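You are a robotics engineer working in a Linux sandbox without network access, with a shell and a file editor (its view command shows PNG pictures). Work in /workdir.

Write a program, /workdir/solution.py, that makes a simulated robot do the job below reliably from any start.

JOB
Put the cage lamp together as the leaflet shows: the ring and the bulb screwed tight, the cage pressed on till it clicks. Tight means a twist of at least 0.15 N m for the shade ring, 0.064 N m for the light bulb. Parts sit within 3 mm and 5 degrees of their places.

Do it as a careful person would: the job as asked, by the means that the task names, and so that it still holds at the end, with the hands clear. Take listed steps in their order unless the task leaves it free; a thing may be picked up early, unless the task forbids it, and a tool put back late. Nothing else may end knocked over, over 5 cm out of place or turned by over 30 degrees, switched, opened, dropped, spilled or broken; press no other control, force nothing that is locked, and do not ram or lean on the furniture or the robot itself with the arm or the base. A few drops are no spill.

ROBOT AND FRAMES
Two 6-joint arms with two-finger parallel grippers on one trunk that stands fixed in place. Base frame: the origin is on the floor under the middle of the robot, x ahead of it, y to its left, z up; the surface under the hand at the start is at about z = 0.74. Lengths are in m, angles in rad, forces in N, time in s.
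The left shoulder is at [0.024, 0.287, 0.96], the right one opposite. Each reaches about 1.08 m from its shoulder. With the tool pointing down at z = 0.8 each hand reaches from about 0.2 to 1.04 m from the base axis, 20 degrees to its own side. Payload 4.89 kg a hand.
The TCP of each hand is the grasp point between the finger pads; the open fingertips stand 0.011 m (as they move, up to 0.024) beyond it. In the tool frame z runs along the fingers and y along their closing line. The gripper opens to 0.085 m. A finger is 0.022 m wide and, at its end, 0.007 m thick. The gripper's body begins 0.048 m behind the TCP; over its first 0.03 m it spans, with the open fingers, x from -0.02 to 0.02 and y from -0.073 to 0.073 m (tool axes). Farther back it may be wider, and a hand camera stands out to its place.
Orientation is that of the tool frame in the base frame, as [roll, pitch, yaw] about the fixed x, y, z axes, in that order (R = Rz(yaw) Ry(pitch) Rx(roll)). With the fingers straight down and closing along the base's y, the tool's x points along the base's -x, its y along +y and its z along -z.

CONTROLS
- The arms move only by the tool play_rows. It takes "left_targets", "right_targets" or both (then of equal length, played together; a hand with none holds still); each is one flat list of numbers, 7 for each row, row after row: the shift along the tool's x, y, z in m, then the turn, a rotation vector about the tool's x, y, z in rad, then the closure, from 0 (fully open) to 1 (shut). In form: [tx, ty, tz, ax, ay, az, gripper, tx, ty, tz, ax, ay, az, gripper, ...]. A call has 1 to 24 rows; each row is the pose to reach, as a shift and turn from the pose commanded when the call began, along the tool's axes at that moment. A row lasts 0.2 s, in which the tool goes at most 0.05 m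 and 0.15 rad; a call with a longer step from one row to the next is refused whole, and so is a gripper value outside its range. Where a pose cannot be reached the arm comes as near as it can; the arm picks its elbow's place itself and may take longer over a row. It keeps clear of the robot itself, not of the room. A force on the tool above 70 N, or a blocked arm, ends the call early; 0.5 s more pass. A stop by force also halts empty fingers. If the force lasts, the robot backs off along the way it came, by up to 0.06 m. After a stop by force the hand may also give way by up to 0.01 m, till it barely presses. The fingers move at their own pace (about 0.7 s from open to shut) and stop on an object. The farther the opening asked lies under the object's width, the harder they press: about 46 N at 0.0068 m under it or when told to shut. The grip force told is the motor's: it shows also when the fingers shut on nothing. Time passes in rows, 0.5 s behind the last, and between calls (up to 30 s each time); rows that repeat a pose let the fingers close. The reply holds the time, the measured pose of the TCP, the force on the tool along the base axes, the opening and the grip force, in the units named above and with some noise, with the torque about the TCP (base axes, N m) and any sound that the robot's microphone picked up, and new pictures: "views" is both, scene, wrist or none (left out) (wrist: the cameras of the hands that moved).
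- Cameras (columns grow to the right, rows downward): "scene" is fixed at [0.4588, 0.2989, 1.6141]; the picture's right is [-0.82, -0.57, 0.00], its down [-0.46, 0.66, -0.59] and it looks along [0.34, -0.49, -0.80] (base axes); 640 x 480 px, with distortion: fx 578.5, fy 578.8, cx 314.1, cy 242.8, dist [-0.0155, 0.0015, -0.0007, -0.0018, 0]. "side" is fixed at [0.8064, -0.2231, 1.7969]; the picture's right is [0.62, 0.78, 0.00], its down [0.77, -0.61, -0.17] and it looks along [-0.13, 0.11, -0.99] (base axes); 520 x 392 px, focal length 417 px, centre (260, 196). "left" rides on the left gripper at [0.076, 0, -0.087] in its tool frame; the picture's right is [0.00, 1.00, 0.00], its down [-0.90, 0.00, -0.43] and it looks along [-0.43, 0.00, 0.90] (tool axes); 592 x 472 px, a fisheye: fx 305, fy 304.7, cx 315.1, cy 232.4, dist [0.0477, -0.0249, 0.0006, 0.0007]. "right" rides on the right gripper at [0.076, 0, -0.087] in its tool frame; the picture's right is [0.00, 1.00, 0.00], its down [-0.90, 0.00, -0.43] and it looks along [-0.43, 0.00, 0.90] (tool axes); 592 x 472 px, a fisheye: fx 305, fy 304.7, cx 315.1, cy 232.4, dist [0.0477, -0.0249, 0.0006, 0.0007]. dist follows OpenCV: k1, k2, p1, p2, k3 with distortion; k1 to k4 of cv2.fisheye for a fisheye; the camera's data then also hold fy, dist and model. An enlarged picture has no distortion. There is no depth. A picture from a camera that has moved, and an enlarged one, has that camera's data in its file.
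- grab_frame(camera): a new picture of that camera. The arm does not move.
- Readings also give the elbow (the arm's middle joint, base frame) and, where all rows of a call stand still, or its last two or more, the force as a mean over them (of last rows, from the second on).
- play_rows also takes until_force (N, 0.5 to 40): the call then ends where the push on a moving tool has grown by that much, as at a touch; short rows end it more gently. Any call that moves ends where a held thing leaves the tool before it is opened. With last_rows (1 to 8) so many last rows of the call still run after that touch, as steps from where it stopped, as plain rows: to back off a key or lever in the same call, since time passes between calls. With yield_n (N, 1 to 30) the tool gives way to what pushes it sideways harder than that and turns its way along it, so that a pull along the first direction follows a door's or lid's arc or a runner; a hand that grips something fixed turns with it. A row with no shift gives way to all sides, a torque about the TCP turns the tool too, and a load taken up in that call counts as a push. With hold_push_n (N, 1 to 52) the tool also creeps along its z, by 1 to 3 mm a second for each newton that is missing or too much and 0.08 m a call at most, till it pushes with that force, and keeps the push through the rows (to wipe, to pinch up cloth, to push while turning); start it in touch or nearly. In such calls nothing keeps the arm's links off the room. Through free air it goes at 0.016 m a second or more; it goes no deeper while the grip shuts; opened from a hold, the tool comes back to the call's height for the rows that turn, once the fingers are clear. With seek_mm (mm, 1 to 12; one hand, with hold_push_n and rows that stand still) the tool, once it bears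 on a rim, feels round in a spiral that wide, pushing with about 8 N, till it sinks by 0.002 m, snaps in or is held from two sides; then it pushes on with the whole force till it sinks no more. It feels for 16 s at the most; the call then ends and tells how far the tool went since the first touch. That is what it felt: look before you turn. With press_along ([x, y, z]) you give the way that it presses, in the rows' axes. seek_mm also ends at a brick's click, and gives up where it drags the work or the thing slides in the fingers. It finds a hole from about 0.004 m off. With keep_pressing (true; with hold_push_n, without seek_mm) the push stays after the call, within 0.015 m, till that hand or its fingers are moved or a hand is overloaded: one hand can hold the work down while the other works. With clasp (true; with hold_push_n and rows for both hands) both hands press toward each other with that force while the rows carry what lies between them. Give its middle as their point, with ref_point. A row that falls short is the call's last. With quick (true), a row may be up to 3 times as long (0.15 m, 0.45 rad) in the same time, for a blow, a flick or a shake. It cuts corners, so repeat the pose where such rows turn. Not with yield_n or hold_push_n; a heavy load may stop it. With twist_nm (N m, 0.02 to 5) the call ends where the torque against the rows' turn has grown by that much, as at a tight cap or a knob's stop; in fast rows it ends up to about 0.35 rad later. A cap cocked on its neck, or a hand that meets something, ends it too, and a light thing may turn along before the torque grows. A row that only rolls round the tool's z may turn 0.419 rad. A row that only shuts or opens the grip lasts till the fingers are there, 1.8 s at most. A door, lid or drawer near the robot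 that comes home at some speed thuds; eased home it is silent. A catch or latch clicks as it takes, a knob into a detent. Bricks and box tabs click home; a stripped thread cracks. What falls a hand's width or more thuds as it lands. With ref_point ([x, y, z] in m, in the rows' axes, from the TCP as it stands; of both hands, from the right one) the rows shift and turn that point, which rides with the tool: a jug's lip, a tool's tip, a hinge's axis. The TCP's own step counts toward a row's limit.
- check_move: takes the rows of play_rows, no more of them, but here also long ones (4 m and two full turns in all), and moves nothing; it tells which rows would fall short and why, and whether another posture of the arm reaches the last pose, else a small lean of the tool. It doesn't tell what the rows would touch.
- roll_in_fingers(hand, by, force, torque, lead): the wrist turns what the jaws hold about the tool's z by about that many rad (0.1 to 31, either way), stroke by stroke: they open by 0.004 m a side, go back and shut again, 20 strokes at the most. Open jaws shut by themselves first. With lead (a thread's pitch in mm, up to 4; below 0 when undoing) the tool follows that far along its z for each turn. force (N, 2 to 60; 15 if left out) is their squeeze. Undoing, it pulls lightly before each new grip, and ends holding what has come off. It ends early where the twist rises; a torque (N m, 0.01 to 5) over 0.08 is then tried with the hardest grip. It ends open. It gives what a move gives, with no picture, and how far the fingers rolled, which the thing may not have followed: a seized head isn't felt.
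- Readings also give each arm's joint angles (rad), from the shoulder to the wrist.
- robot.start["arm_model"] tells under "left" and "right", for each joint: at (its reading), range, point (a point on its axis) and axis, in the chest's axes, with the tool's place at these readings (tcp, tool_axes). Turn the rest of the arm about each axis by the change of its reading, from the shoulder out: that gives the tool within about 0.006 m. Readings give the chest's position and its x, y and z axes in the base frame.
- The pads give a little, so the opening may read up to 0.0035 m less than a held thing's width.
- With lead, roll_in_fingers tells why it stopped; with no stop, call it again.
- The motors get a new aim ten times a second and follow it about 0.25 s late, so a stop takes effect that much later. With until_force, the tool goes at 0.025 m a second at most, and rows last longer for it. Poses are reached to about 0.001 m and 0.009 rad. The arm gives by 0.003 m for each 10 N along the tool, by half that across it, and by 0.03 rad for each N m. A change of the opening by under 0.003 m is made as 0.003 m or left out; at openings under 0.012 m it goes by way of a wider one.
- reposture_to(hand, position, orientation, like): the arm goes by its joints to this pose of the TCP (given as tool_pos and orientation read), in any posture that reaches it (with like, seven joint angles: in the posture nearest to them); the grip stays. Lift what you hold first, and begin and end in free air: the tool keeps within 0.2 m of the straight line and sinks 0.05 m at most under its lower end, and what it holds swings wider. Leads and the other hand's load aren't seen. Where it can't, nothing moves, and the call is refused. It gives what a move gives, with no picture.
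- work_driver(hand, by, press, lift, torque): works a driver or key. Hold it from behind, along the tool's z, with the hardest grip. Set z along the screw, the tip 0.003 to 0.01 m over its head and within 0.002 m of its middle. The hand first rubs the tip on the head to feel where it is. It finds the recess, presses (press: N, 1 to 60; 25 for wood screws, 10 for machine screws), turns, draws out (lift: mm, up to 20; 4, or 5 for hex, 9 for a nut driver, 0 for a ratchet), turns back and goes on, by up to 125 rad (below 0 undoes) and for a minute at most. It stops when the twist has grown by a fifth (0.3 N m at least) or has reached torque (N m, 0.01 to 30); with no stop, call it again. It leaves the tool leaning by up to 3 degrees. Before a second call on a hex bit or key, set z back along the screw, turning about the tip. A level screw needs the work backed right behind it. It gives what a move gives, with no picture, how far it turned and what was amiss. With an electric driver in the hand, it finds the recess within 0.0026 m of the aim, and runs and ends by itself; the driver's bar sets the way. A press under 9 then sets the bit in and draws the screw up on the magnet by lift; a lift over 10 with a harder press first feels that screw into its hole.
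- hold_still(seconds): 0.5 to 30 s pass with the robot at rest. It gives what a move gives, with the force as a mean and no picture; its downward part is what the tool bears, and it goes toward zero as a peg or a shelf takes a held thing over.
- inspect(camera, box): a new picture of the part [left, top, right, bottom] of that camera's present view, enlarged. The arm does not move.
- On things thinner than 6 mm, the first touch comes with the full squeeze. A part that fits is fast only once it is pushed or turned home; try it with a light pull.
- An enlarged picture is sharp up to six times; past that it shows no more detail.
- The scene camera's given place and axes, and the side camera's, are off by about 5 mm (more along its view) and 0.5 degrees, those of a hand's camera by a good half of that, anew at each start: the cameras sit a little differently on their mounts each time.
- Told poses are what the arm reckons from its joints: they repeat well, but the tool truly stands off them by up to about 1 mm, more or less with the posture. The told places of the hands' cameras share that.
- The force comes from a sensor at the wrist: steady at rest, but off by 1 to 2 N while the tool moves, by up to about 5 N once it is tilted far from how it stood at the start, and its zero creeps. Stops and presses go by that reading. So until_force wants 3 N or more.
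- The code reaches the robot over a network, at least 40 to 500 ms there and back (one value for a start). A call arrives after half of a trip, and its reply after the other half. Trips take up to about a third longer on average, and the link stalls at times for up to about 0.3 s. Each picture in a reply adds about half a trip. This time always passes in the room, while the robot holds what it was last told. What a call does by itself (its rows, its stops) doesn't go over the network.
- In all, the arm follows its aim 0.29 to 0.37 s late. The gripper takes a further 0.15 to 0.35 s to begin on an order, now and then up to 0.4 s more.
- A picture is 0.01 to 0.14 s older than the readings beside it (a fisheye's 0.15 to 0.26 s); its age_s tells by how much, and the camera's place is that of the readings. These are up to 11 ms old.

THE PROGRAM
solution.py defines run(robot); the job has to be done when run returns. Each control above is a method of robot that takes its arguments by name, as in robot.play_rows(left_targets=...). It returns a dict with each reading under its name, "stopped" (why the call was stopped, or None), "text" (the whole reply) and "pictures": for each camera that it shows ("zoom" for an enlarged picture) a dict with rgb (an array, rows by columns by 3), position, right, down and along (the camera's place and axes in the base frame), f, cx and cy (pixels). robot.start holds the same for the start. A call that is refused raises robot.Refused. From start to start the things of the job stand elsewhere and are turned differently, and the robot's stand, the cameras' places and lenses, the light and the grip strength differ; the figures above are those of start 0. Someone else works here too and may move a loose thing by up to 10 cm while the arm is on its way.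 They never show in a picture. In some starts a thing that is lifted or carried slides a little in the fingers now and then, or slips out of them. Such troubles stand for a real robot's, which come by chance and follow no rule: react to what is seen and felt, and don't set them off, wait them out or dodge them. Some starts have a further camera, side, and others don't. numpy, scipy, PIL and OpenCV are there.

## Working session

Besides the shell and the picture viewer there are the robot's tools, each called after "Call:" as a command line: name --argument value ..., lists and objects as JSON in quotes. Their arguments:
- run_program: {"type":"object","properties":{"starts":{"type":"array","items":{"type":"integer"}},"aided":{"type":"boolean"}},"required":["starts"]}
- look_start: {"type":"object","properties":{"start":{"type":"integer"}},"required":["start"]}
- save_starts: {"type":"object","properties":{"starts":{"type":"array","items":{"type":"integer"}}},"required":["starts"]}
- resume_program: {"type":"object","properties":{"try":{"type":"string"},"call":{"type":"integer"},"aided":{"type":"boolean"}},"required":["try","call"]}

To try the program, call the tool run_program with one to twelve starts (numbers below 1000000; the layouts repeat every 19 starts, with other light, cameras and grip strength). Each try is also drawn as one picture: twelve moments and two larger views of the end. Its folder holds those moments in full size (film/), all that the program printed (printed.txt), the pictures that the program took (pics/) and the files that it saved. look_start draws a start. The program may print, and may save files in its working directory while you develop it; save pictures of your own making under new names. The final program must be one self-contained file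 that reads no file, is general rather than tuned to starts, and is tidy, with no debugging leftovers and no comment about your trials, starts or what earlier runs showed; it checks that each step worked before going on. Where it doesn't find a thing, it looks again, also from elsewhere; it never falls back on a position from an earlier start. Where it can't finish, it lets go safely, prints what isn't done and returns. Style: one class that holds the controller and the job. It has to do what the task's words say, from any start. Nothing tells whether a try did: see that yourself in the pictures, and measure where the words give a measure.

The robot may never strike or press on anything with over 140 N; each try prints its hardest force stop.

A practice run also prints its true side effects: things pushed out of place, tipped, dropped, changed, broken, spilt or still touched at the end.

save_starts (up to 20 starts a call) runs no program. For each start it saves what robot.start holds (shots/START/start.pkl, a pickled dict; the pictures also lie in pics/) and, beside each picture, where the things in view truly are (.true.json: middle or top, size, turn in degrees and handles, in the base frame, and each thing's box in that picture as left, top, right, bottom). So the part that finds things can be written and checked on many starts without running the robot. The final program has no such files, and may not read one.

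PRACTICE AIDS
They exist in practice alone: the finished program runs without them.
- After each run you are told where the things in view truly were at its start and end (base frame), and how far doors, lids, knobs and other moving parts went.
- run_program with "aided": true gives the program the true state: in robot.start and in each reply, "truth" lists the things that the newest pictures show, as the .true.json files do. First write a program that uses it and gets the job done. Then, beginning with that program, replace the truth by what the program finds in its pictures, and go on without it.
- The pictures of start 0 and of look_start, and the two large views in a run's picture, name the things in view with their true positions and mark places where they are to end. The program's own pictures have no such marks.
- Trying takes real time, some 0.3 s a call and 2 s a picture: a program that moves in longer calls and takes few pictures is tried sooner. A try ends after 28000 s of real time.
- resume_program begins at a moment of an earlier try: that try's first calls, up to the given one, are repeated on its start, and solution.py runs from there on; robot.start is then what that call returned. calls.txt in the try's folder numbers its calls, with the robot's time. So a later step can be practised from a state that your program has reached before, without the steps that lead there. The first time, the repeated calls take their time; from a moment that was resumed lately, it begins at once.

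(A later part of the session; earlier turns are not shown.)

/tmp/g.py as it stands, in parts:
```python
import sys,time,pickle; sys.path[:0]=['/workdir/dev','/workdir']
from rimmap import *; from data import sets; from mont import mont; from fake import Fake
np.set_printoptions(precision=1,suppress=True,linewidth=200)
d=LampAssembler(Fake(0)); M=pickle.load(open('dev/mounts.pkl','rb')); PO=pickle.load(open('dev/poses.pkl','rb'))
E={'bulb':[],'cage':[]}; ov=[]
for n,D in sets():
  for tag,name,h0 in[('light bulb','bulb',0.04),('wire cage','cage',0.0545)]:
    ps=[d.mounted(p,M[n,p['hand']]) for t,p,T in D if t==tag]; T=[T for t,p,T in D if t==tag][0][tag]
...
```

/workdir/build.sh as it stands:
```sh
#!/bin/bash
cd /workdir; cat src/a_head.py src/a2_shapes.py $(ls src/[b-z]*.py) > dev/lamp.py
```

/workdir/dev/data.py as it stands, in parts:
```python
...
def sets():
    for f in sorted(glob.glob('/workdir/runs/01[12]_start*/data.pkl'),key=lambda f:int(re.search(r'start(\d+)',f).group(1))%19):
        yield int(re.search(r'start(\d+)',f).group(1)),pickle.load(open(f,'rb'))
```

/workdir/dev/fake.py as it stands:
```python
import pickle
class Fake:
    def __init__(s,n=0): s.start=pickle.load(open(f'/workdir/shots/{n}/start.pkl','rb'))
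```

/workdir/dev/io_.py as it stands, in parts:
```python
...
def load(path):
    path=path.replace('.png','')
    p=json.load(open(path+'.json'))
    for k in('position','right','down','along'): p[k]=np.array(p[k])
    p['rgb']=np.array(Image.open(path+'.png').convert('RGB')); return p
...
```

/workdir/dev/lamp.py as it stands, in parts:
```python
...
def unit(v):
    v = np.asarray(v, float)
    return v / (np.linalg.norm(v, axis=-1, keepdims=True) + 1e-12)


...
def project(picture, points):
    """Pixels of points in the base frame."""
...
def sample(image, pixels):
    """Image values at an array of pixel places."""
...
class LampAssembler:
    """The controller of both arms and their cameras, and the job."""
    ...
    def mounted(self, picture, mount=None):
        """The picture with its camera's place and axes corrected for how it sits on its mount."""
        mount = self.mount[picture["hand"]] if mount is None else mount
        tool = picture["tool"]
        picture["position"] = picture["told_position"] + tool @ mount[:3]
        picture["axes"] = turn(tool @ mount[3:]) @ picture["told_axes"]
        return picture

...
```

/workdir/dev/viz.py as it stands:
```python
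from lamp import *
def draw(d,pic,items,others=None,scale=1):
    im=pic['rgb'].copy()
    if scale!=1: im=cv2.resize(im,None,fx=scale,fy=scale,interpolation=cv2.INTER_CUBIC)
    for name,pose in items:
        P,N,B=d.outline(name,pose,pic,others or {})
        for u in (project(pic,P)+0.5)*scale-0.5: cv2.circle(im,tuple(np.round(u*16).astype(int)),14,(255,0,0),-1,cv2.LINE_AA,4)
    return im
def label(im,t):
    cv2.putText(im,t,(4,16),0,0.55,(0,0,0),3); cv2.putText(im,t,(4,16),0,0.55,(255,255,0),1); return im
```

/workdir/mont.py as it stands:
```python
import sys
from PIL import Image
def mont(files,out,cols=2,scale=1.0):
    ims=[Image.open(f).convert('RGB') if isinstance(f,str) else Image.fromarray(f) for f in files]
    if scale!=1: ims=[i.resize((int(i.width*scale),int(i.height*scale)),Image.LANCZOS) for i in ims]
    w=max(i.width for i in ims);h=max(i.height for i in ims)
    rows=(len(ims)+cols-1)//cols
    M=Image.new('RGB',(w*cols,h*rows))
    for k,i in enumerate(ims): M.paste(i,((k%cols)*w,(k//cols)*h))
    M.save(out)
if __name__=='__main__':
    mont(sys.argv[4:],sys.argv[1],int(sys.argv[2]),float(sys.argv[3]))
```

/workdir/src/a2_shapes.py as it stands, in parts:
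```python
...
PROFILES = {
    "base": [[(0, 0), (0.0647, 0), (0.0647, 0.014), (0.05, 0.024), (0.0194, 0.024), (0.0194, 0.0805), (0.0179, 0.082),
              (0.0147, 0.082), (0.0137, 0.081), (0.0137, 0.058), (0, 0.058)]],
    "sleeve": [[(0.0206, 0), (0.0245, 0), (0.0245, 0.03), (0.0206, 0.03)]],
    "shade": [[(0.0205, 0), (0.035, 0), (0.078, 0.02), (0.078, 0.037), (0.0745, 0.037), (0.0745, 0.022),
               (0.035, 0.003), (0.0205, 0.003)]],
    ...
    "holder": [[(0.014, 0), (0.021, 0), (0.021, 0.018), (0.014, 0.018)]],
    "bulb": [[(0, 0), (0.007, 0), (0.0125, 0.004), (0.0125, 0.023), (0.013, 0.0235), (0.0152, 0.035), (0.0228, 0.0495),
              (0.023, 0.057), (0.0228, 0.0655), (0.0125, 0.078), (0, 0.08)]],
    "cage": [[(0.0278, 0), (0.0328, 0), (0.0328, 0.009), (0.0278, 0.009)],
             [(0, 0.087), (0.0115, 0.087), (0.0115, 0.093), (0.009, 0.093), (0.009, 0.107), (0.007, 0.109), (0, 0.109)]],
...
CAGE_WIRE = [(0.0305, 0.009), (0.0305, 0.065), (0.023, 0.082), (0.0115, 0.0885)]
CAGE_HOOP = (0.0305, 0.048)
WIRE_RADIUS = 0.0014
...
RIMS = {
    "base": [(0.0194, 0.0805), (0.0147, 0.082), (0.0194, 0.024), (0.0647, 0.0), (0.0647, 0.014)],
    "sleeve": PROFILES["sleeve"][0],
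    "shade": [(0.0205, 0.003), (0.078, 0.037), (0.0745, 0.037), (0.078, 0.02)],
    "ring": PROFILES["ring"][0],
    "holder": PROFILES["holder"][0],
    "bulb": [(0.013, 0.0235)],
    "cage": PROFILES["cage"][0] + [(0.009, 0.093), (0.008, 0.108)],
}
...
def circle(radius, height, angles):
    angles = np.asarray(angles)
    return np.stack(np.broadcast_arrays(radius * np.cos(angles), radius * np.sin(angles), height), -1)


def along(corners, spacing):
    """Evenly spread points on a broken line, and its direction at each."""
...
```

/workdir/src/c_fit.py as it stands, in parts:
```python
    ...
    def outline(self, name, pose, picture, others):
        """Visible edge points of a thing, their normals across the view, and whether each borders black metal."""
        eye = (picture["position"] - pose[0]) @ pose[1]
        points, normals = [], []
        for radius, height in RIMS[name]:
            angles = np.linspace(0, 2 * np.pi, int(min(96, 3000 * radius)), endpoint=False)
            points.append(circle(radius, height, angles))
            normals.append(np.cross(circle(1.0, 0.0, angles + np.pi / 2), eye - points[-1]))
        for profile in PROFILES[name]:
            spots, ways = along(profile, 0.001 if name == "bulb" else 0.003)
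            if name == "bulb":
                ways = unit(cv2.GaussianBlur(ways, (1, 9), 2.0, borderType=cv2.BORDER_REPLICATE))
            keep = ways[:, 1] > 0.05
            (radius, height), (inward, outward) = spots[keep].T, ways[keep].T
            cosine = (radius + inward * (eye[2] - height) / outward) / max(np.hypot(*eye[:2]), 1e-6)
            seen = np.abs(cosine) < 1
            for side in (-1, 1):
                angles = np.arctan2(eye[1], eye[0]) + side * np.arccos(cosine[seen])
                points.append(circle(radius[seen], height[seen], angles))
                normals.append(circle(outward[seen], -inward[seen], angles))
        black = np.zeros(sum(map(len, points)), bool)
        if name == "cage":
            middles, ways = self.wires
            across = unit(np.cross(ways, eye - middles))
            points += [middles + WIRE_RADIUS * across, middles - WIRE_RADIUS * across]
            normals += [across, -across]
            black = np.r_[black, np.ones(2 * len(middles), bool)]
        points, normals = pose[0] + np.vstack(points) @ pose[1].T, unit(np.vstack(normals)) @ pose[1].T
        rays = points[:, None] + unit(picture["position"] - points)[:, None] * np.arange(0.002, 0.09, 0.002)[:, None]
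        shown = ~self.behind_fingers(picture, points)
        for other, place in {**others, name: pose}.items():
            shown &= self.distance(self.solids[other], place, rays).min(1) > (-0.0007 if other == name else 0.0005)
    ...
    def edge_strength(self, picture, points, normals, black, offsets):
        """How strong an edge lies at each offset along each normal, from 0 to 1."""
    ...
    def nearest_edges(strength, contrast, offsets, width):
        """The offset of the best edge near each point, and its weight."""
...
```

View /workdir/v/a.png

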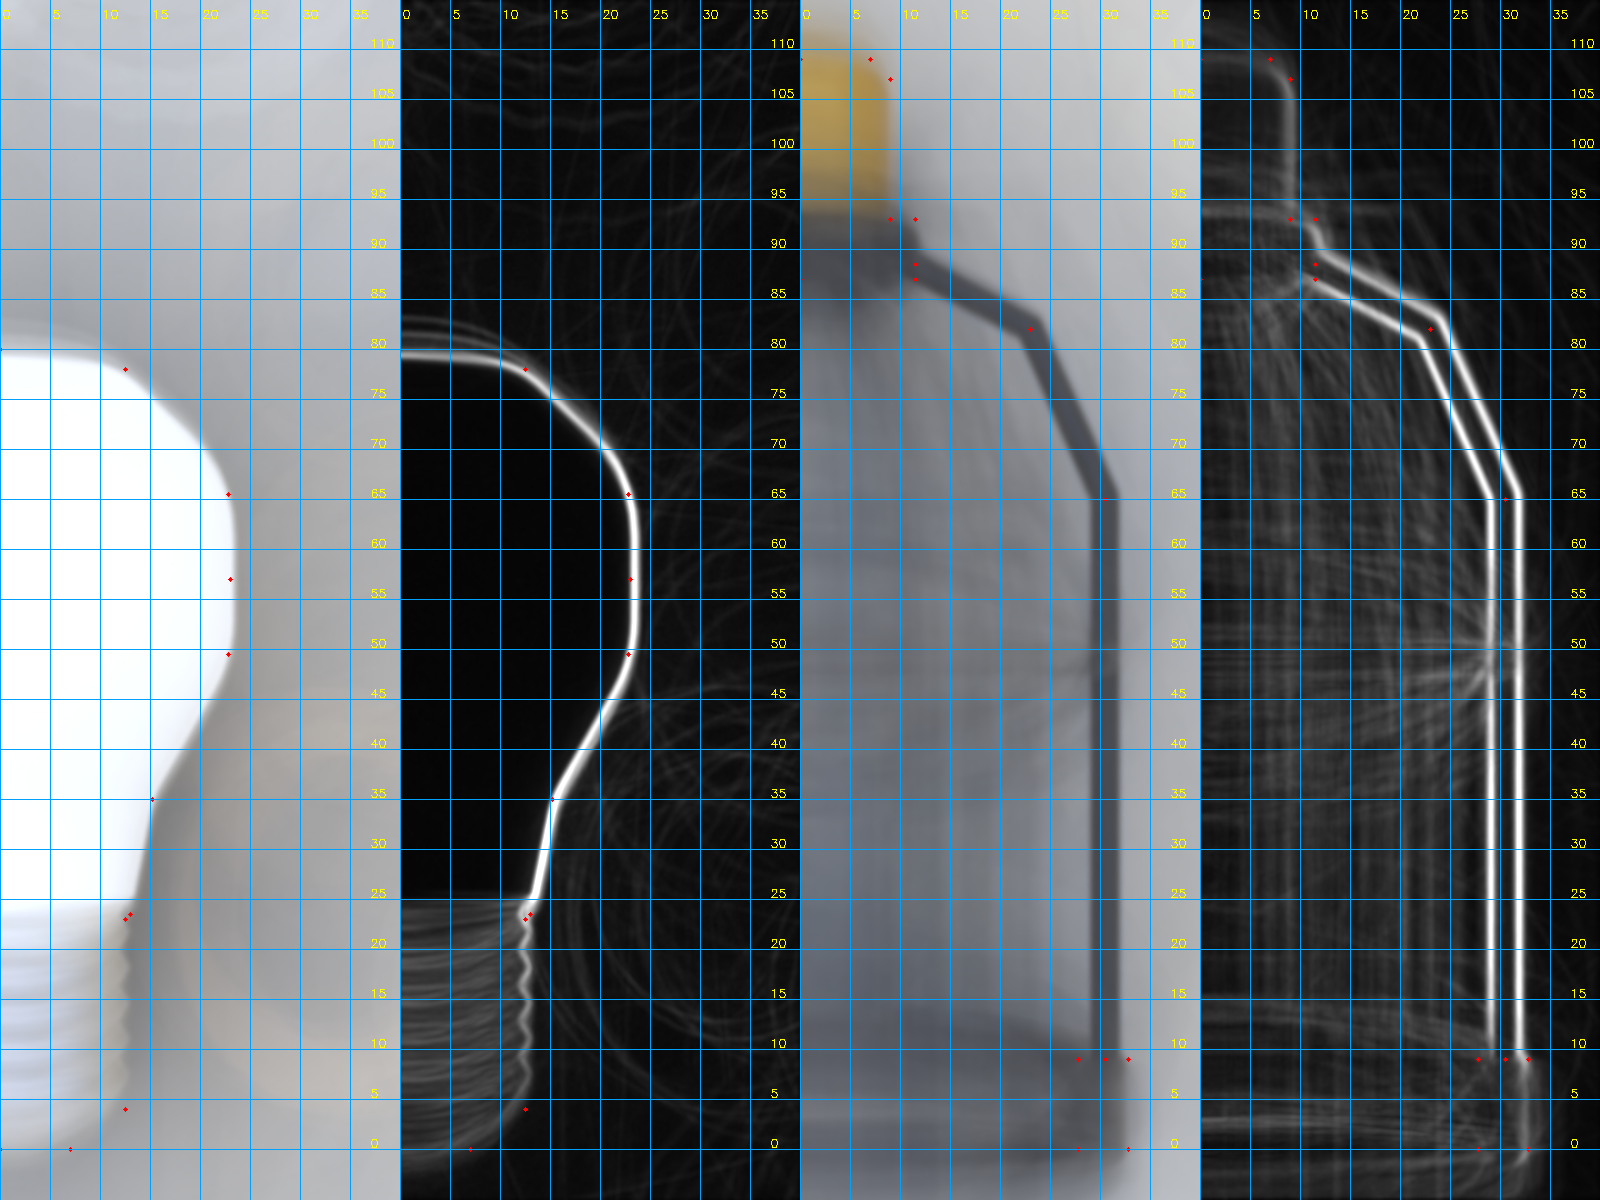

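View /workdir/v/b.png

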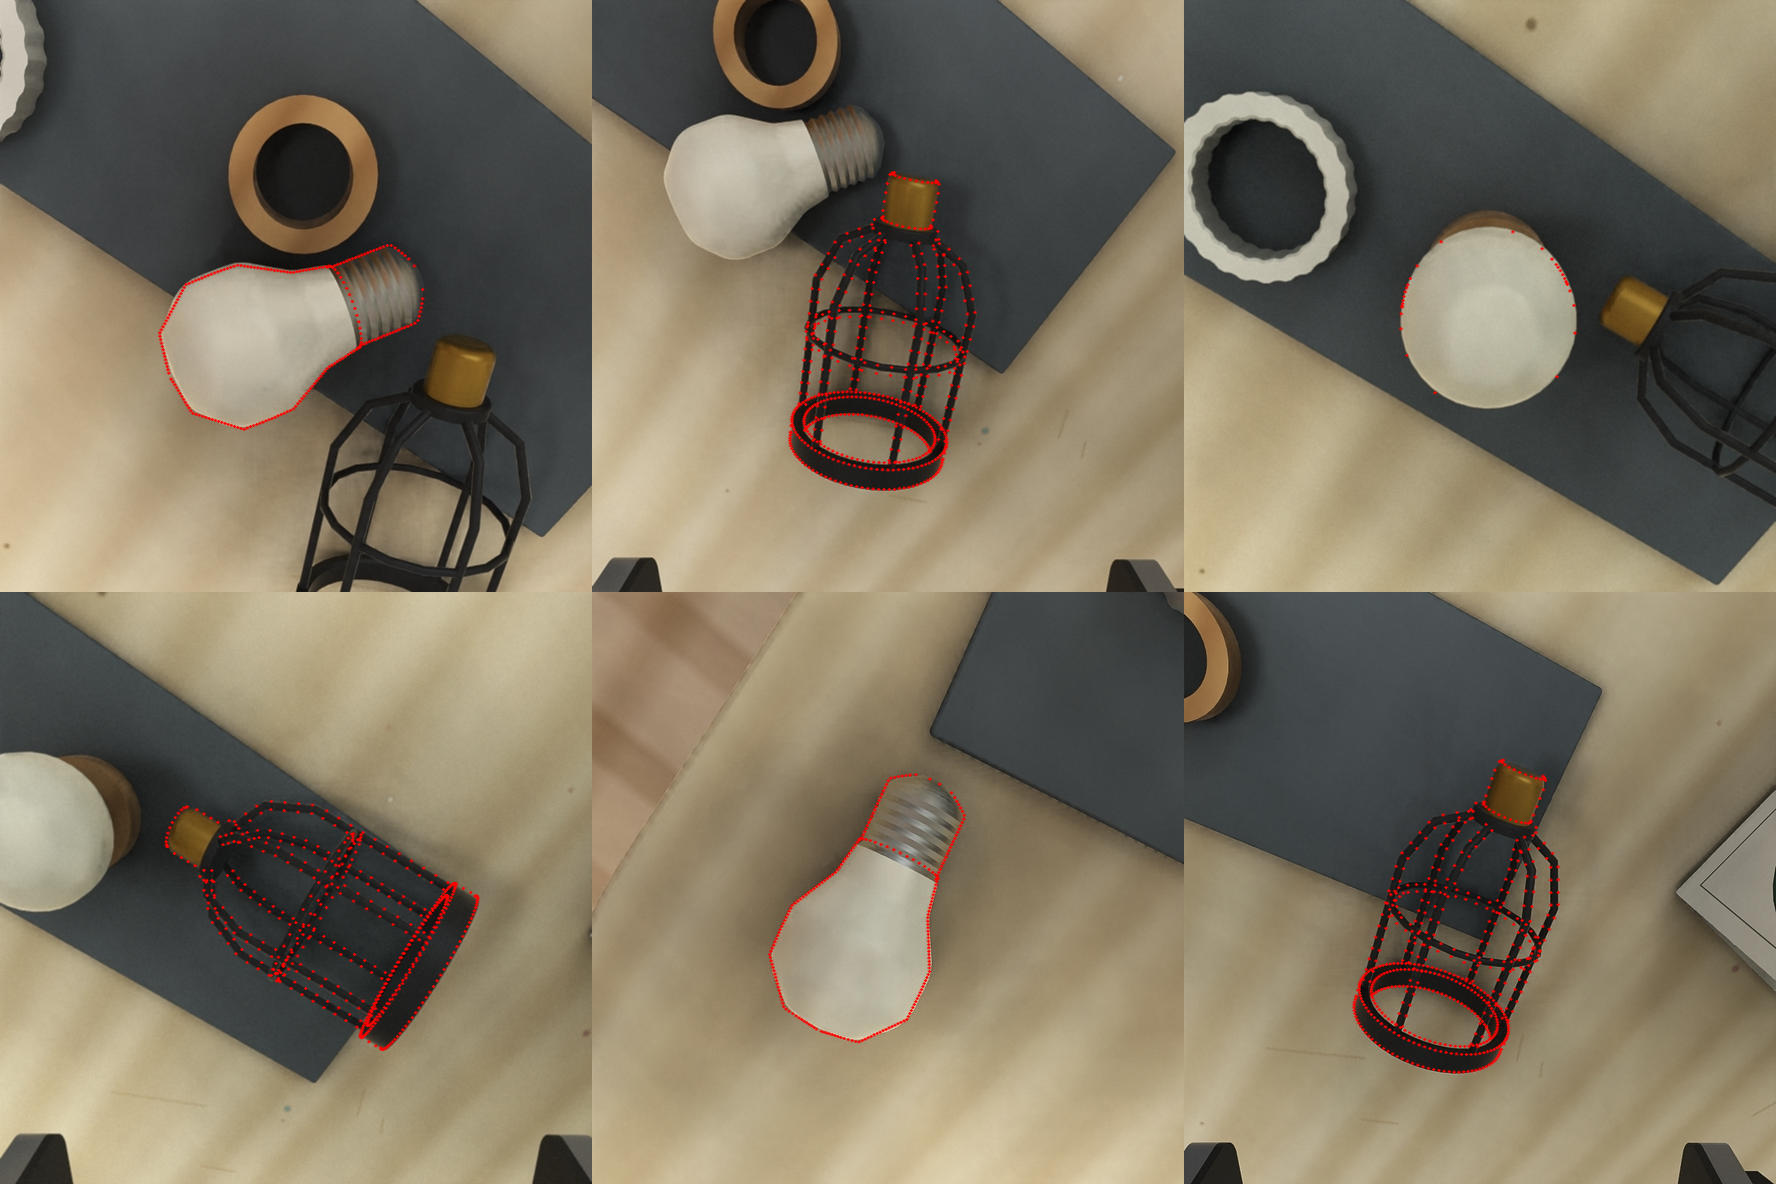

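```bash
cd /workdir && python - <<'E'
s=open('src/a2_shapes.py').read()
a=s.index('    "bulb": [[(0, 0)'); b=s.index('    "cage": [[')
s=s[:a]+'''    "bulb": [[(0, 0), (0.005, 0), (0.0125, 0.0045), (0.0125, 0.0245), (0.013, 0.025), (0.0152, 0.035), (0.0222, 0.047),
              (0.0232, 0.052), (0.0232, 0.062), (0.0222, 0.067), (0.0195, 0.0715), (0.012, 0.0783), (0, 0.08)]],
'''+s[b:]
s=s.replace('"bulb": [(0.013, 0.0235)]','"bulb": [(0.013, 0.025)]').replace('CAGE_HOOP = (0.0305, 0.048)','CAGE_HOOP = (0.0305, 0.049)')
open('src/a2_shapes.py','w').write(s)
s=open('src/c_fit.py').read()
a=s.index('        for profile in PROFILES[name]:'); b=s.index('        black = np.zeros(')
s=s[:a]+'''        for profile in PROFILES[name]:
            spots, ways = along(profile, 0.0015 if name == "bulb" else 0.003)
            if name == "bulb":
                ways = unit(cv2.GaussianBlur(ways, (1, 7), 1.2, borderType=cv2.BORDER_REPLICATE))
            keep = ways[:, 1] > 0.05
            angles = np.linspace(0, 2 * np.pi, 73)
            skin = circle(spots[keep, :1], spots[keep, 1:], angles)
            outward = circle(ways[keep, 1:], -ways[keep, :1], angles)
            grid = np.dstack([skin, outward, ((eye - skin) * outward).sum(2)])
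            for first, second in [(grid[:, :-1], grid[:, 1:])] + [(grid[:-1], grid[1:])] * (name == "bulb"):
                grazing = first[..., 6] * second[..., 6] < 0
                first, second = first[grazing], second[grazing]
                between = first + (second - first) * first[:, 6:] / (first[:, 6:] - second[:, 6:])
                points.append(between[:, :3])
                normals.append(between[:, 3:6])
'''+s[b:]
open('src/c_fit.py','w').write(s)
E
./build.sh; python /tmp/g.py;  cat > /tmp/h.py <<'E'
import sys,time,pickle; sys.path[:0]=['/workdir/dev','/workdir']
from rimmap import *; from data import sets; from mont import mont; from fake import Fake
np.set_printoptions(precision=2,suppress=True,linewidth=200)
d=LampAssembler(Fake(0)); M=pickle.load(open('dev/mounts.pkl','rb')); PO=pickle.load(open('dev/poses.pkl','rb'))
for tag,name in[('light bulb','bulb'),('wire cage','cage')]:
  R=[]
  for n,D in sets():
    ps=[d.mounted(p,M[n,p['hand']]) for t,p,T in D if t==tag]; f=PO[n,name]
    if f[1][2,2]>0.8: continue
    for p in ps:
        P,N,B=d.outline(name,f,p,{}); o=np.linspace(-0.003,0.003,81)
        fo,w=d.nearest_edges(*d.edge_strength(p,P,N,B,o),o,0.001)
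        L=(P-f[0])@f[1]; n_=N@f[1]; r=np.hypot(L[:,0],L[:,1]); nr=(n_[:,:2]*L[:,:2]).sum(1)/r
        R.append(np.c_[r,L[:,2],nr,n_[:,2],fo,w,B])
  R=np.vstack(R)
  if name=='bulb':
    for h in np.arange(0,0.08,0.003):
        k=(R[:,1]>=h)&(R[:,1]<h+0.003)&(R[:,5]>0.3)&(R[:,2]>0.3)
        if k.sum(): print(round(h*1000),k.sum(),np.median(R[k,4])*1000,R[k,4].std()*1000)
  for r,h in RIMS[name]+([CAGE_HOOP] if name=='cage' else []):
    tol=0.0016 if (r,h)==CAGE_HOOP else 1e-5
    k=(abs(R[:,0]-r)<tol)&(abs(R[:,1]-h)<tol)&(R[:,5]>0.2)
    print(name,r,h,k.sum(),np.linalg.lstsq(R[k,2:4]*R[k,5:6],R[k,4]*R[k,5],rcond=None)[0]*1000,R[k,5].mean())
E
python /tmp/h.py
```

```text
1 bulb [-0.3  1.3  2.5] 1.8795501891026327 0.694845820574833
3 bulb [-0.2  0.   0.4] 1.8703816939699143 0.7333077711603115
8 bulb [-2.   0.1  1.4] 1.3453596599328803 0.7949091595952545
30 bulb [-1.1  0.   1.7] 2.1871994914812447 0.6926864252412156
31 cage [ 1.2  0.8 -2.3] 0.05684640056358728 0.406148056006668
bulb [ 0.1 -0.2 -0.8  0.5 -1.1 57. ] [0.8 1.  1.4 0.7 1.3 3.3] [ 1.5  2.   3.8  1.6  3.6 63.1]
cage [ 0.1  0.2 -1.1  0.6 -0.  48.3] [0.7 0.9 1.  0.9 0.4 3. ] [ 1.2  2.4  3.2  3.4  0.8 53.6]
0 378 -0.27129748332009174 0.25795546896347304
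3 226 -0.421966086667437 0.2554526294053443
6 121 -0.0008325676146115808 0.2846817626676011
9 105 0.0248919521510459 0.2826299673253718
12 108 0.019549111006132193 0.2677726975336723
15 112 0.010966999750590744 0.2557795654261384
18 118 0.06602239116108277 0.2887058418980575
21 160 0.0690276253927568 0.3110000467778868
24 516 0.011563790908012404 0.32977073710758564
27 133 0.41044455362683285 0.16996261948491648
30 131 0.3477052758492664 0.16600534743936984
33 216 0.27421643619384006 0.16906214176262369
36 142 0.07307704215006668 0.1579112552450943
39 122 0.03607099973895063 0.1620242822967279
42 188 0.009224444214869525 0.15803123644381906
45 157 0.018566709297628922 0.16026156710569017
48 153 0.31297082714620217 0.16103377183867018
51 129 0.29547875635269794 0.14493179775267748
54 124 0.3183154899979009 0.14548320230267214
57 124 0.3389035116836117 0.14591161848333878
60 136 0.3415891413257452 0.15266684680188708
63 133 0.39443830794023377 0.15049913062803968
66 154 0.17137639471731647 0.14214113482882648
69 228 -0.016879288578708983 0.169121061593288
72 144 -0.09573087214466146 0.10595425645922667
75 256 -0.03504483453423528 0.1193704112147855
78 341 -0.1573637758586458 0.10773137001509765
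bulb 0.013 0.025 631 [0.23 0.27] 0.775967290286334
cage 0.0278 0 1594 [ 0.14 -0.07] 0.6489503881346896
cage 0.0328 0 2422 [-0.21 -0.25] 0.6815192921321125
cage 0.0328 0.009 2277 [-0.26  0.13] 0.683001949100152
cage 0.0278 0.009 1607 [0.35 0.09] 0.5851360762237463
cage 0.009 0.093 116 [-0.03 -0.48] 0.49186782693309905
cage 0.008 0.108 399 [-0.32 -0.22] 0.6136865950649706
cage 0.0305 0.049 1883 [0.07 0.14] 0.6484142466851496
```

```bash
cd /workdir && sed -i 's/\[(0.0278, 0), (0.0328, 0), (0.0328, 0.009), (0.0278, 0.009)\]/[(0.028, 0), (0.0326, 0), (0.0326, 0.0093), (0.028, 0.0093)]/; s/(0.008, 0.108)\],$/(0.0077, 0.108)],/' src/a2_shapes.py && ./build.sh && cat > /tmp/i.py <<'E'
import sys,time,pickle; sys.path[:0]=['/workdir/dev','/workdir']
from rimmap import *; from data import sets; from mont import mont; from fake import Fake
np.set_printoptions(precision=2,suppress=True,linewidth=200)
d=LampAssembler(Fake(0)); M=pickle.load(open('dev/mounts.pkl','rb')); PO=pickle.load(open('dev/poses.pkl','rb'))
import collections
S=collections.defaultdict(list); A=np.linspace(0,6.28,24); ims=[]
for n,D in sets():
  for t,p,T in D[:2]:
    d.mounted(p,M[n,p['hand']]); L=np.log(p['rgb'].astype(np.float32)+6)
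    F=np.dstack([L.mean(2),L[...,0]-L[...,2],L[...,1]-(L[...,0]+L[...,2])/2])
    y0=p['position'][1]
    X,Y=np.meshgrid(np.arange(0.66,0.95,0.01),y0+np.arange(-0.22,0.22,0.01)); v=sample(F,project(p,np.dstack([X,Y,0*X+0.74]))).reshape(-1,3)
    v=v[v[:,0]>np.percentile(v[:,0],50)]; tb=np.median(v,0); F-=tb; S['tb'].append(tb[None])
    g=lambda P:sample(F,project(p,P)); C=lambda k:np.array(T[k]['centre'])
    S['table'].append(v-tb)
    S['base'].append(g(C('lamp base')+circle(0.056,-0.022,A))); S['socket'].append(g(C('lamp base')+circle(0.0165,0.041,A)))
    if p['hand']=='left':
        S['sleeve'].append(g(C('brass sleeve')+circle(0.0225,0.015,A))); S['shade'].append(g(C('enamel shade')+circle(0.05,-0.005,A))); S['board'].append(g(C('brass sleeve')+circle(0.04,-0.015,A)))
    else:
        S['ring'].append(g(C('shade ring')+circle(0.0232,0.009,A))); f=PO[n,'bulb']; S['globe'].append(g(f[0]+f[1][:,2]*0.057+circle(0.016,0,A)))
        if f[1][2,2]<0.8: S['cap'].append(g(f[0]+f[1][:,2]*0.013+circle(0.007,0,A))); S['shadow'].append(g(f[0]+f[1][:,2]*0.057+circle(0.029,0,A)))
        f=PO[n,'cage']; S['knob'].append(g(f[0]+f[1][:,2]*0.101+circle(0.004,0,A))); S['band'].append(g(f[0]+circle(0.03,0.0045,A)@f[1].T))
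        if n<4: ims+=[p['rgb']]+[cv2.applyColorMap(np.clip(128+F[...,k]*s,0,255).astype(np.uint8),cv2.COLORMAP_TURBO)[...,::-1] for k,s in((0,70),(1,250),(2,700))]
for k,v in S.items():
    v=np.vstack(v); print('%8s'%k,*[np.percentile(v[:,j],[3,20,50,80,97]) for j in range(3)])
mont(ims[:12],'v/a.png',4,0.8)
E
python /tmp/i.py
```

```text
      tb [5.14 5.23 5.3  5.37 5.46] [0.16 0.21 0.25 0.29 0.32] [0.04 0.04 0.05 0.06 0.07]
   table [-0.14 -0.06  0.    0.06  0.14] [-0.12 -0.04  0.    0.04  0.08] [-0.02 -0.01  0.    0.01  0.01]
    base [-1.61 -1.48 -1.37 -1.18 -0.07] [-0.29 -0.24 -0.18 -0.11  0.02] [-0.08 -0.06 -0.04 -0.02 -0.  ]
  socket [-0.49 -0.17  0.01  0.12  0.22] [-0.22 -0.19 -0.15 -0.1  -0.01] [-0.04 -0.03 -0.03 -0.02 -0.01]
  sleeve [-1.36 -0.89 -0.72 -0.55 -0.41] [0.23 0.44 0.55 0.64 0.81] [0.04 0.09 0.13 0.15 0.2 ]
   shade [-1.04 -0.94 -0.88 -0.8  -0.49] [-0.45 -0.43 -0.4  -0.35 -0.28] [0.14 0.25 0.3  0.32 0.35]
   board [-1.09 -0.98 -0.86 -0.75 -0.68] [-0.39 -0.36 -0.33 -0.28 -0.21] [-0.04 -0.03 -0.03 -0.02 -0.01]
    ring [-0.29  0.06  0.12  0.18  0.28] [-0.26 -0.21 -0.19 -0.17 -0.15] [-0.04 -0.04 -0.03 -0.03 -0.02]
   globe [-0.08  0.02  0.07  0.17  0.24] [-0.23 -0.16 -0.14 -0.11 -0.07] [-0.03 -0.02 -0.02 -0.01 -0.01]
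     cap [-0.85 -0.67 -0.55 -0.3   0.14] [-0.25 -0.16 -0.1  -0.04  0.05] [-0.05 -0.03 -0.02 -0.01  0.  ]
  shadow [-1.38 -1.04 -0.41 -0.05  0.16] [-0.35 -0.3  -0.06  0.08  0.38] [-0.05 -0.03 -0.01  0.01  0.02]
    knob [-1.85 -1.27 -0.99 -0.81 -0.59] [-0.13  0.42  0.83  0.96  1.11] [-0.05  0.05  0.2   0.24  0.28]
    band [-2.05 -1.75 -1.54 -1.41 -0.93] [-0.3  -0.24 -0.17 -0.06  0.08] [-0.08 -0.06 -0.04 -0.02  0.01]
```

View /workdir/v/a.png

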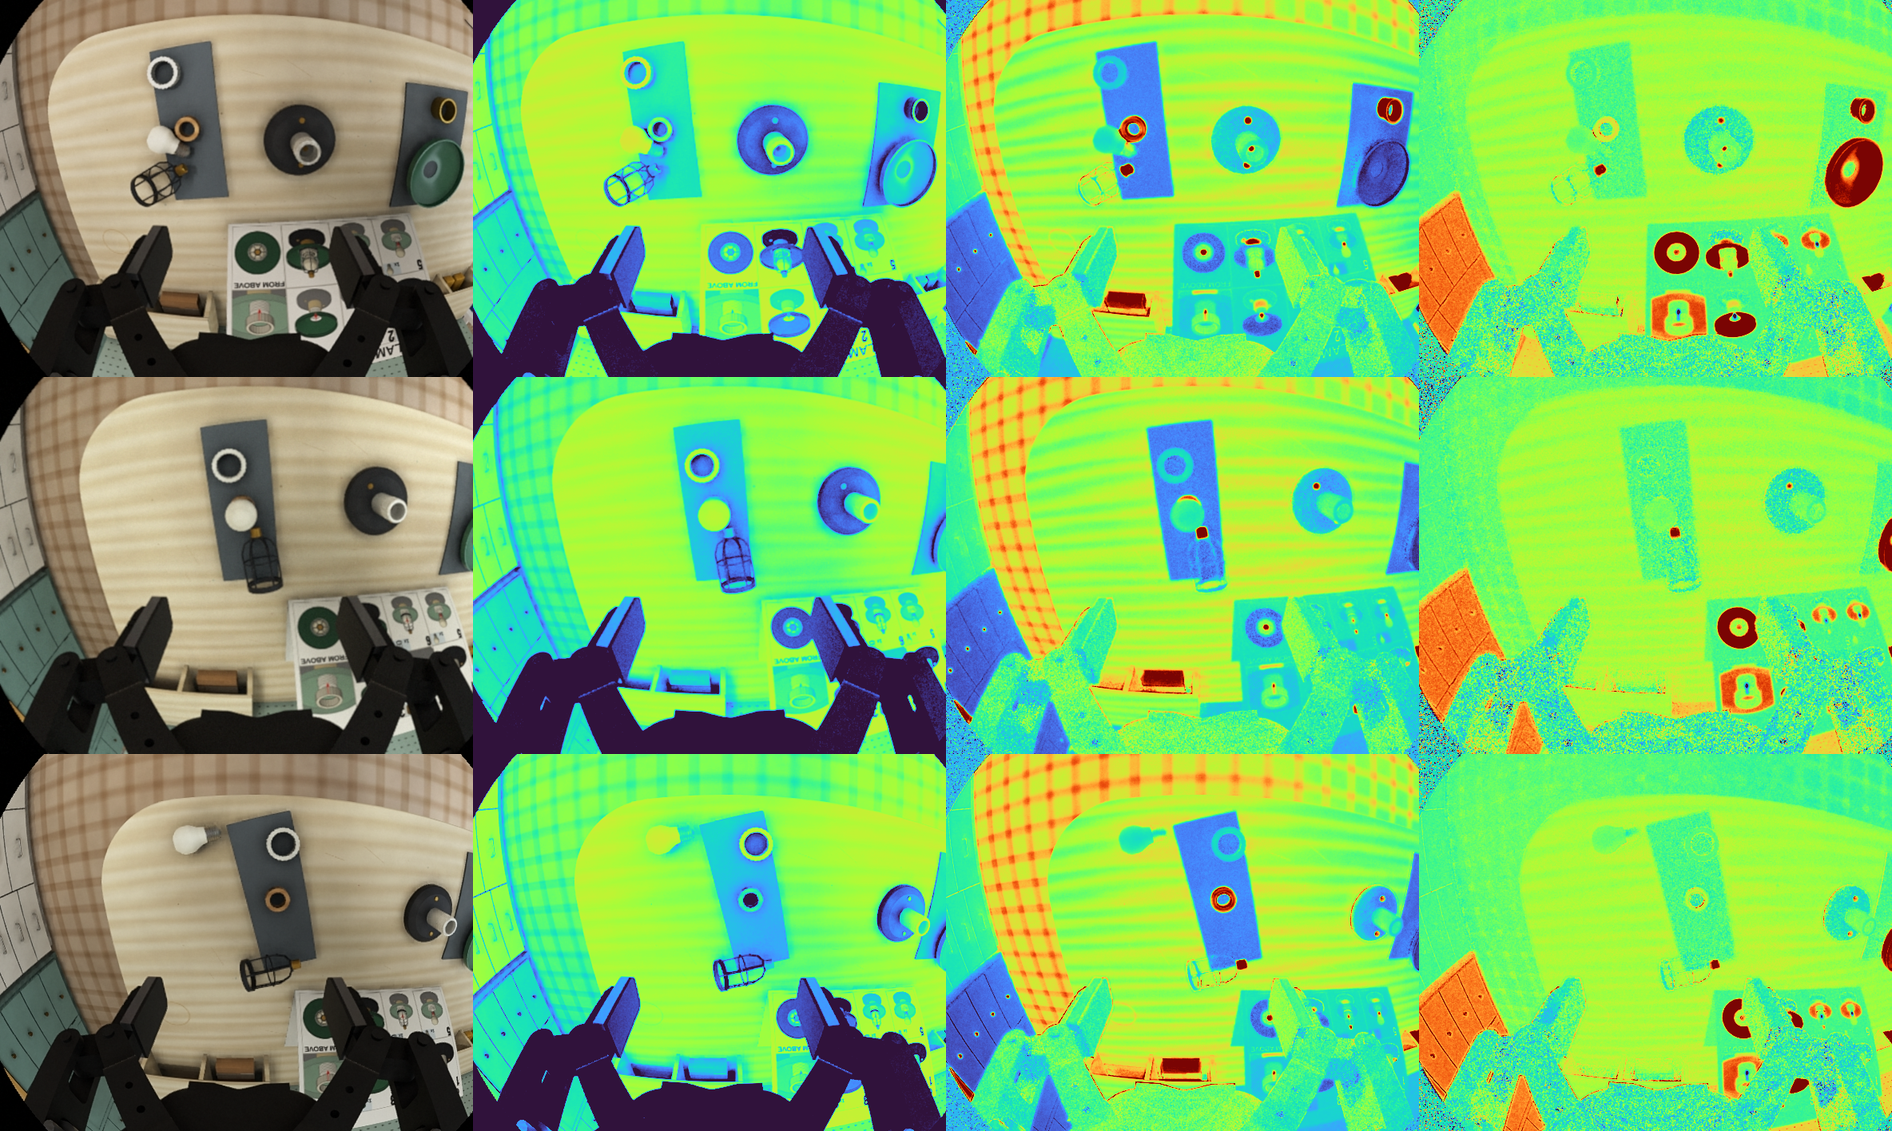

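```bash
cd /workdir && python - <<'E'
import sys; sys.path[:0]=['dev','.']
from fake import Fake
import numpy as np
np.set_printoptions(precision=3,suppress=True)
s=Fake(0).start
m=s['arm_model']['right']
for k,v in m.items(): print(k,np.array(v))
from mont import mont
mont(['start0/pics/000_side.png','shots/3/pics/000_scene.png' ],'v/a.png',2,1.4)
E
ls shots/3 shots/3/pics; ls runs/009_start1/ runs/009_start1/film
```

```text
at [-0.256  0.261  0.     1.529  1.791  1.571 -0.255]
range [[-2.967  2.967]
 [-1.658  1.955]
 [ 0.     0.   ]
 [ 0.035  2.862]
 [-1.152  4.765]
 [-2.967  2.967]
 [-3.054  3.054]]
point [[ 0.06  -0.42   0.   ]
 [ 0.095 -0.286  0.   ]
 [ 0.095 -0.286  0.   ]
 [ 0.168 -0.441  0.411]
 [ 0.538 -0.538  0.325]
 [ 0.57  -0.415  0.325]
 [ 0.667 -0.44   0.225]]
axis [[ 0.     0.     1.   ]
 [ 0.253  0.968  0.   ]
 [ 0.     0.     0.   ]
 [ 0.253  0.968  0.   ]
 [-0.253 -0.968  0.   ]
 [-0.968  0.253 -0.   ]
 [ 0.     0.    -1.   ]]
slides [False False False False False False False]
tcp [ 0.667 -0.44   0.083]
tool_axes [[-1.     0.001 -0.   ]
 [ 0.001  1.     0.   ]
 [ 0.     0.    -1.   ]]
shots/3:
pics
start.pkl

shots/3/pics:
000_left.json
000_left.png
000_left.true.json
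000_right.json
000_right.png
000_right.true.json
000_scene.json
000_scene.png
000_scene.true.json
000_side.json
000_side.png
000_side.true.json
runs/009_start1/:
calls.txt
film
film.png
pics
printed.txt
solution.py

runs/009_start1/film:
00_228s.png
01_241s.png
02_255s.png
03_286s.png
04_306s.png
05_326s.png
06_326s.png
07_346s.png
08_366s.png
09_385s.png
10_406s.png
11_406s.png
```

View /workdir/runs/009_start1/film.png

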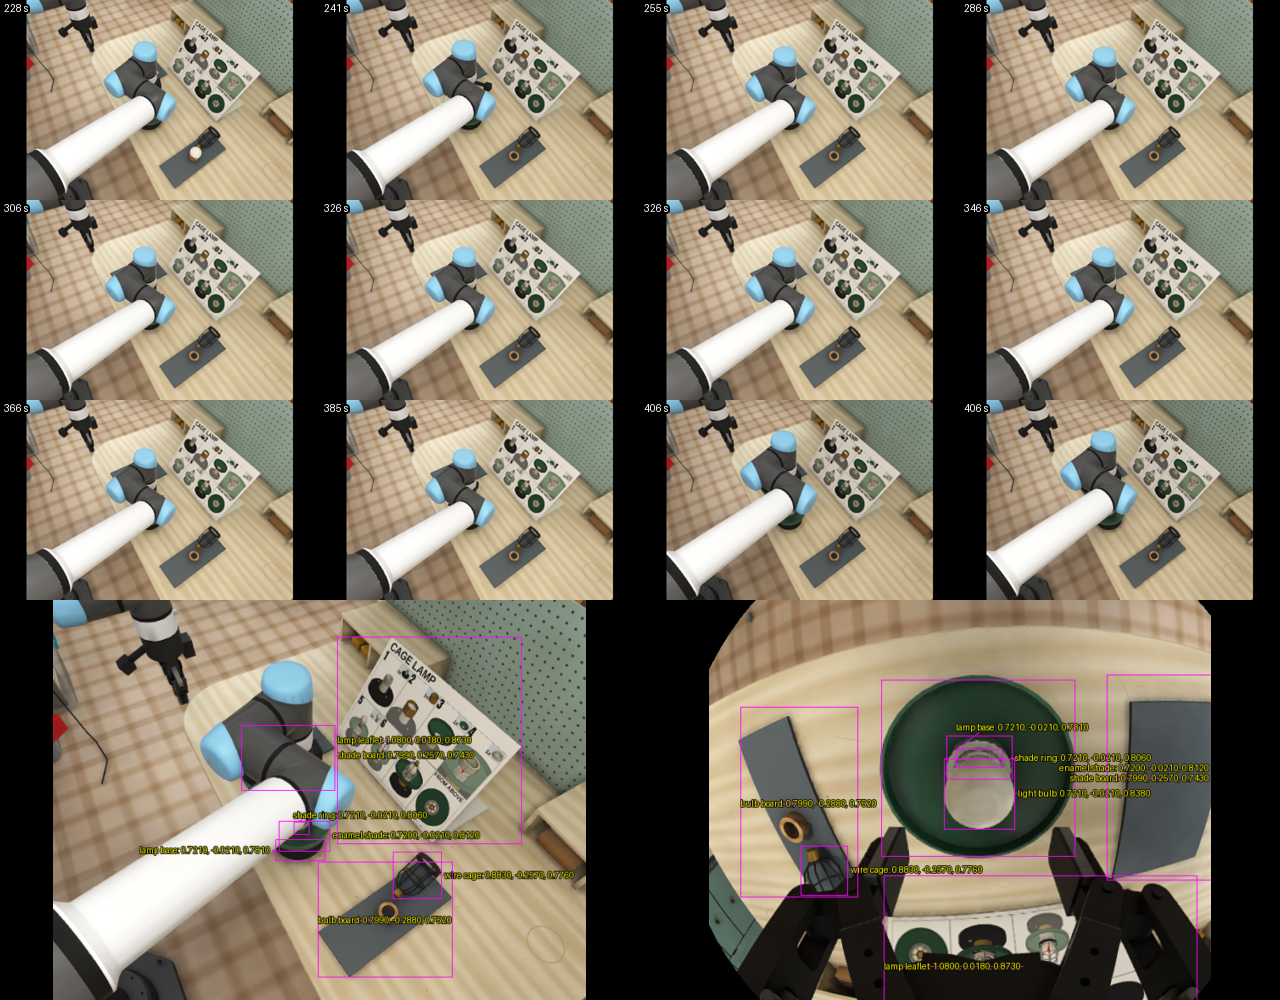

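```bash
cd /workdir && python - <<'E'
import sys; sys.path[:0]=['dev','.']
from fake import Fake
from lib import *
from mont import mont
ims=[]
for n in range(19):
    s=Fake(n).start
    for cam in('scene','side'):
        if cam not in s['pictures']: continue
        p=s['pictures'][cam]
        for h in('left','right'):
            t=np.array(s[h+'_tool_pos']); R=Rot.from_euler('xyz',s[h+'_orientation']).as_matrix()
            c=t-R[:,2]*0.09; u=project(p,c[None])[0]; v=unit(c-p['position'])
            if 60<u[0]<p['rgb'].shape[1]-60 and 50<u[1]<p['rgb'].shape[0]-50 and abs(v@R[:,1])>0.4:
                k=int(p['f']*0.14/np.linalg.norm(c-p['position'])); im=cv2.copyMakeBorder(p['rgb'],k,k,k,k,0)[int(u[1]):int(u[1])+2*k,int(u[0]):int(u[0])+2*k]
                im=cv2.resize(im,(500,500),interpolation=cv2.INTER_CUBIC); im=((im/255)**0.6*255).astype(np.uint8)
                for P,r in[([0,0,0],0.005),([0.076,0,-0.087],0.004),([0.083,0,-0.1],0.03),([0,0,-0.11],0.042),([0,0,-0.2],0.045)]:
                    w=(project(p,(t+R@P)[None])[0]-u.astype(int)+k)*250/k; cv2.circle(im,tuple(w.astype(int)),int(r/0.14*250),(255,0,0),1)
                ims.append((abs(v@R[:,1]),im))
ims.sort(key=lambda a:-a[0]); print([round(a,2) for a,_ in ims])
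mont([i for _,i in ims[:6]],'v/a.png',3,1)
E
```

```text
[np.float64(0.89), np.float64(0.86), np.float64(0.86), np.float64(0.85), np.float64(0.83), np.float64(0.81), np.float64(0.81), np.float64(0.81), np.float64(0.79), np.float64(0.72), np.float64(0.69), np.float64(0.65), np.float64(0.63), np.float64(0.62), np.float64(0.6), np.float64(0.59), np.float64(0.51), np.float64(0.51), np.float64(0.48), np.float64(0.45), np.float64(0.42), np.float64(0.42)]
```

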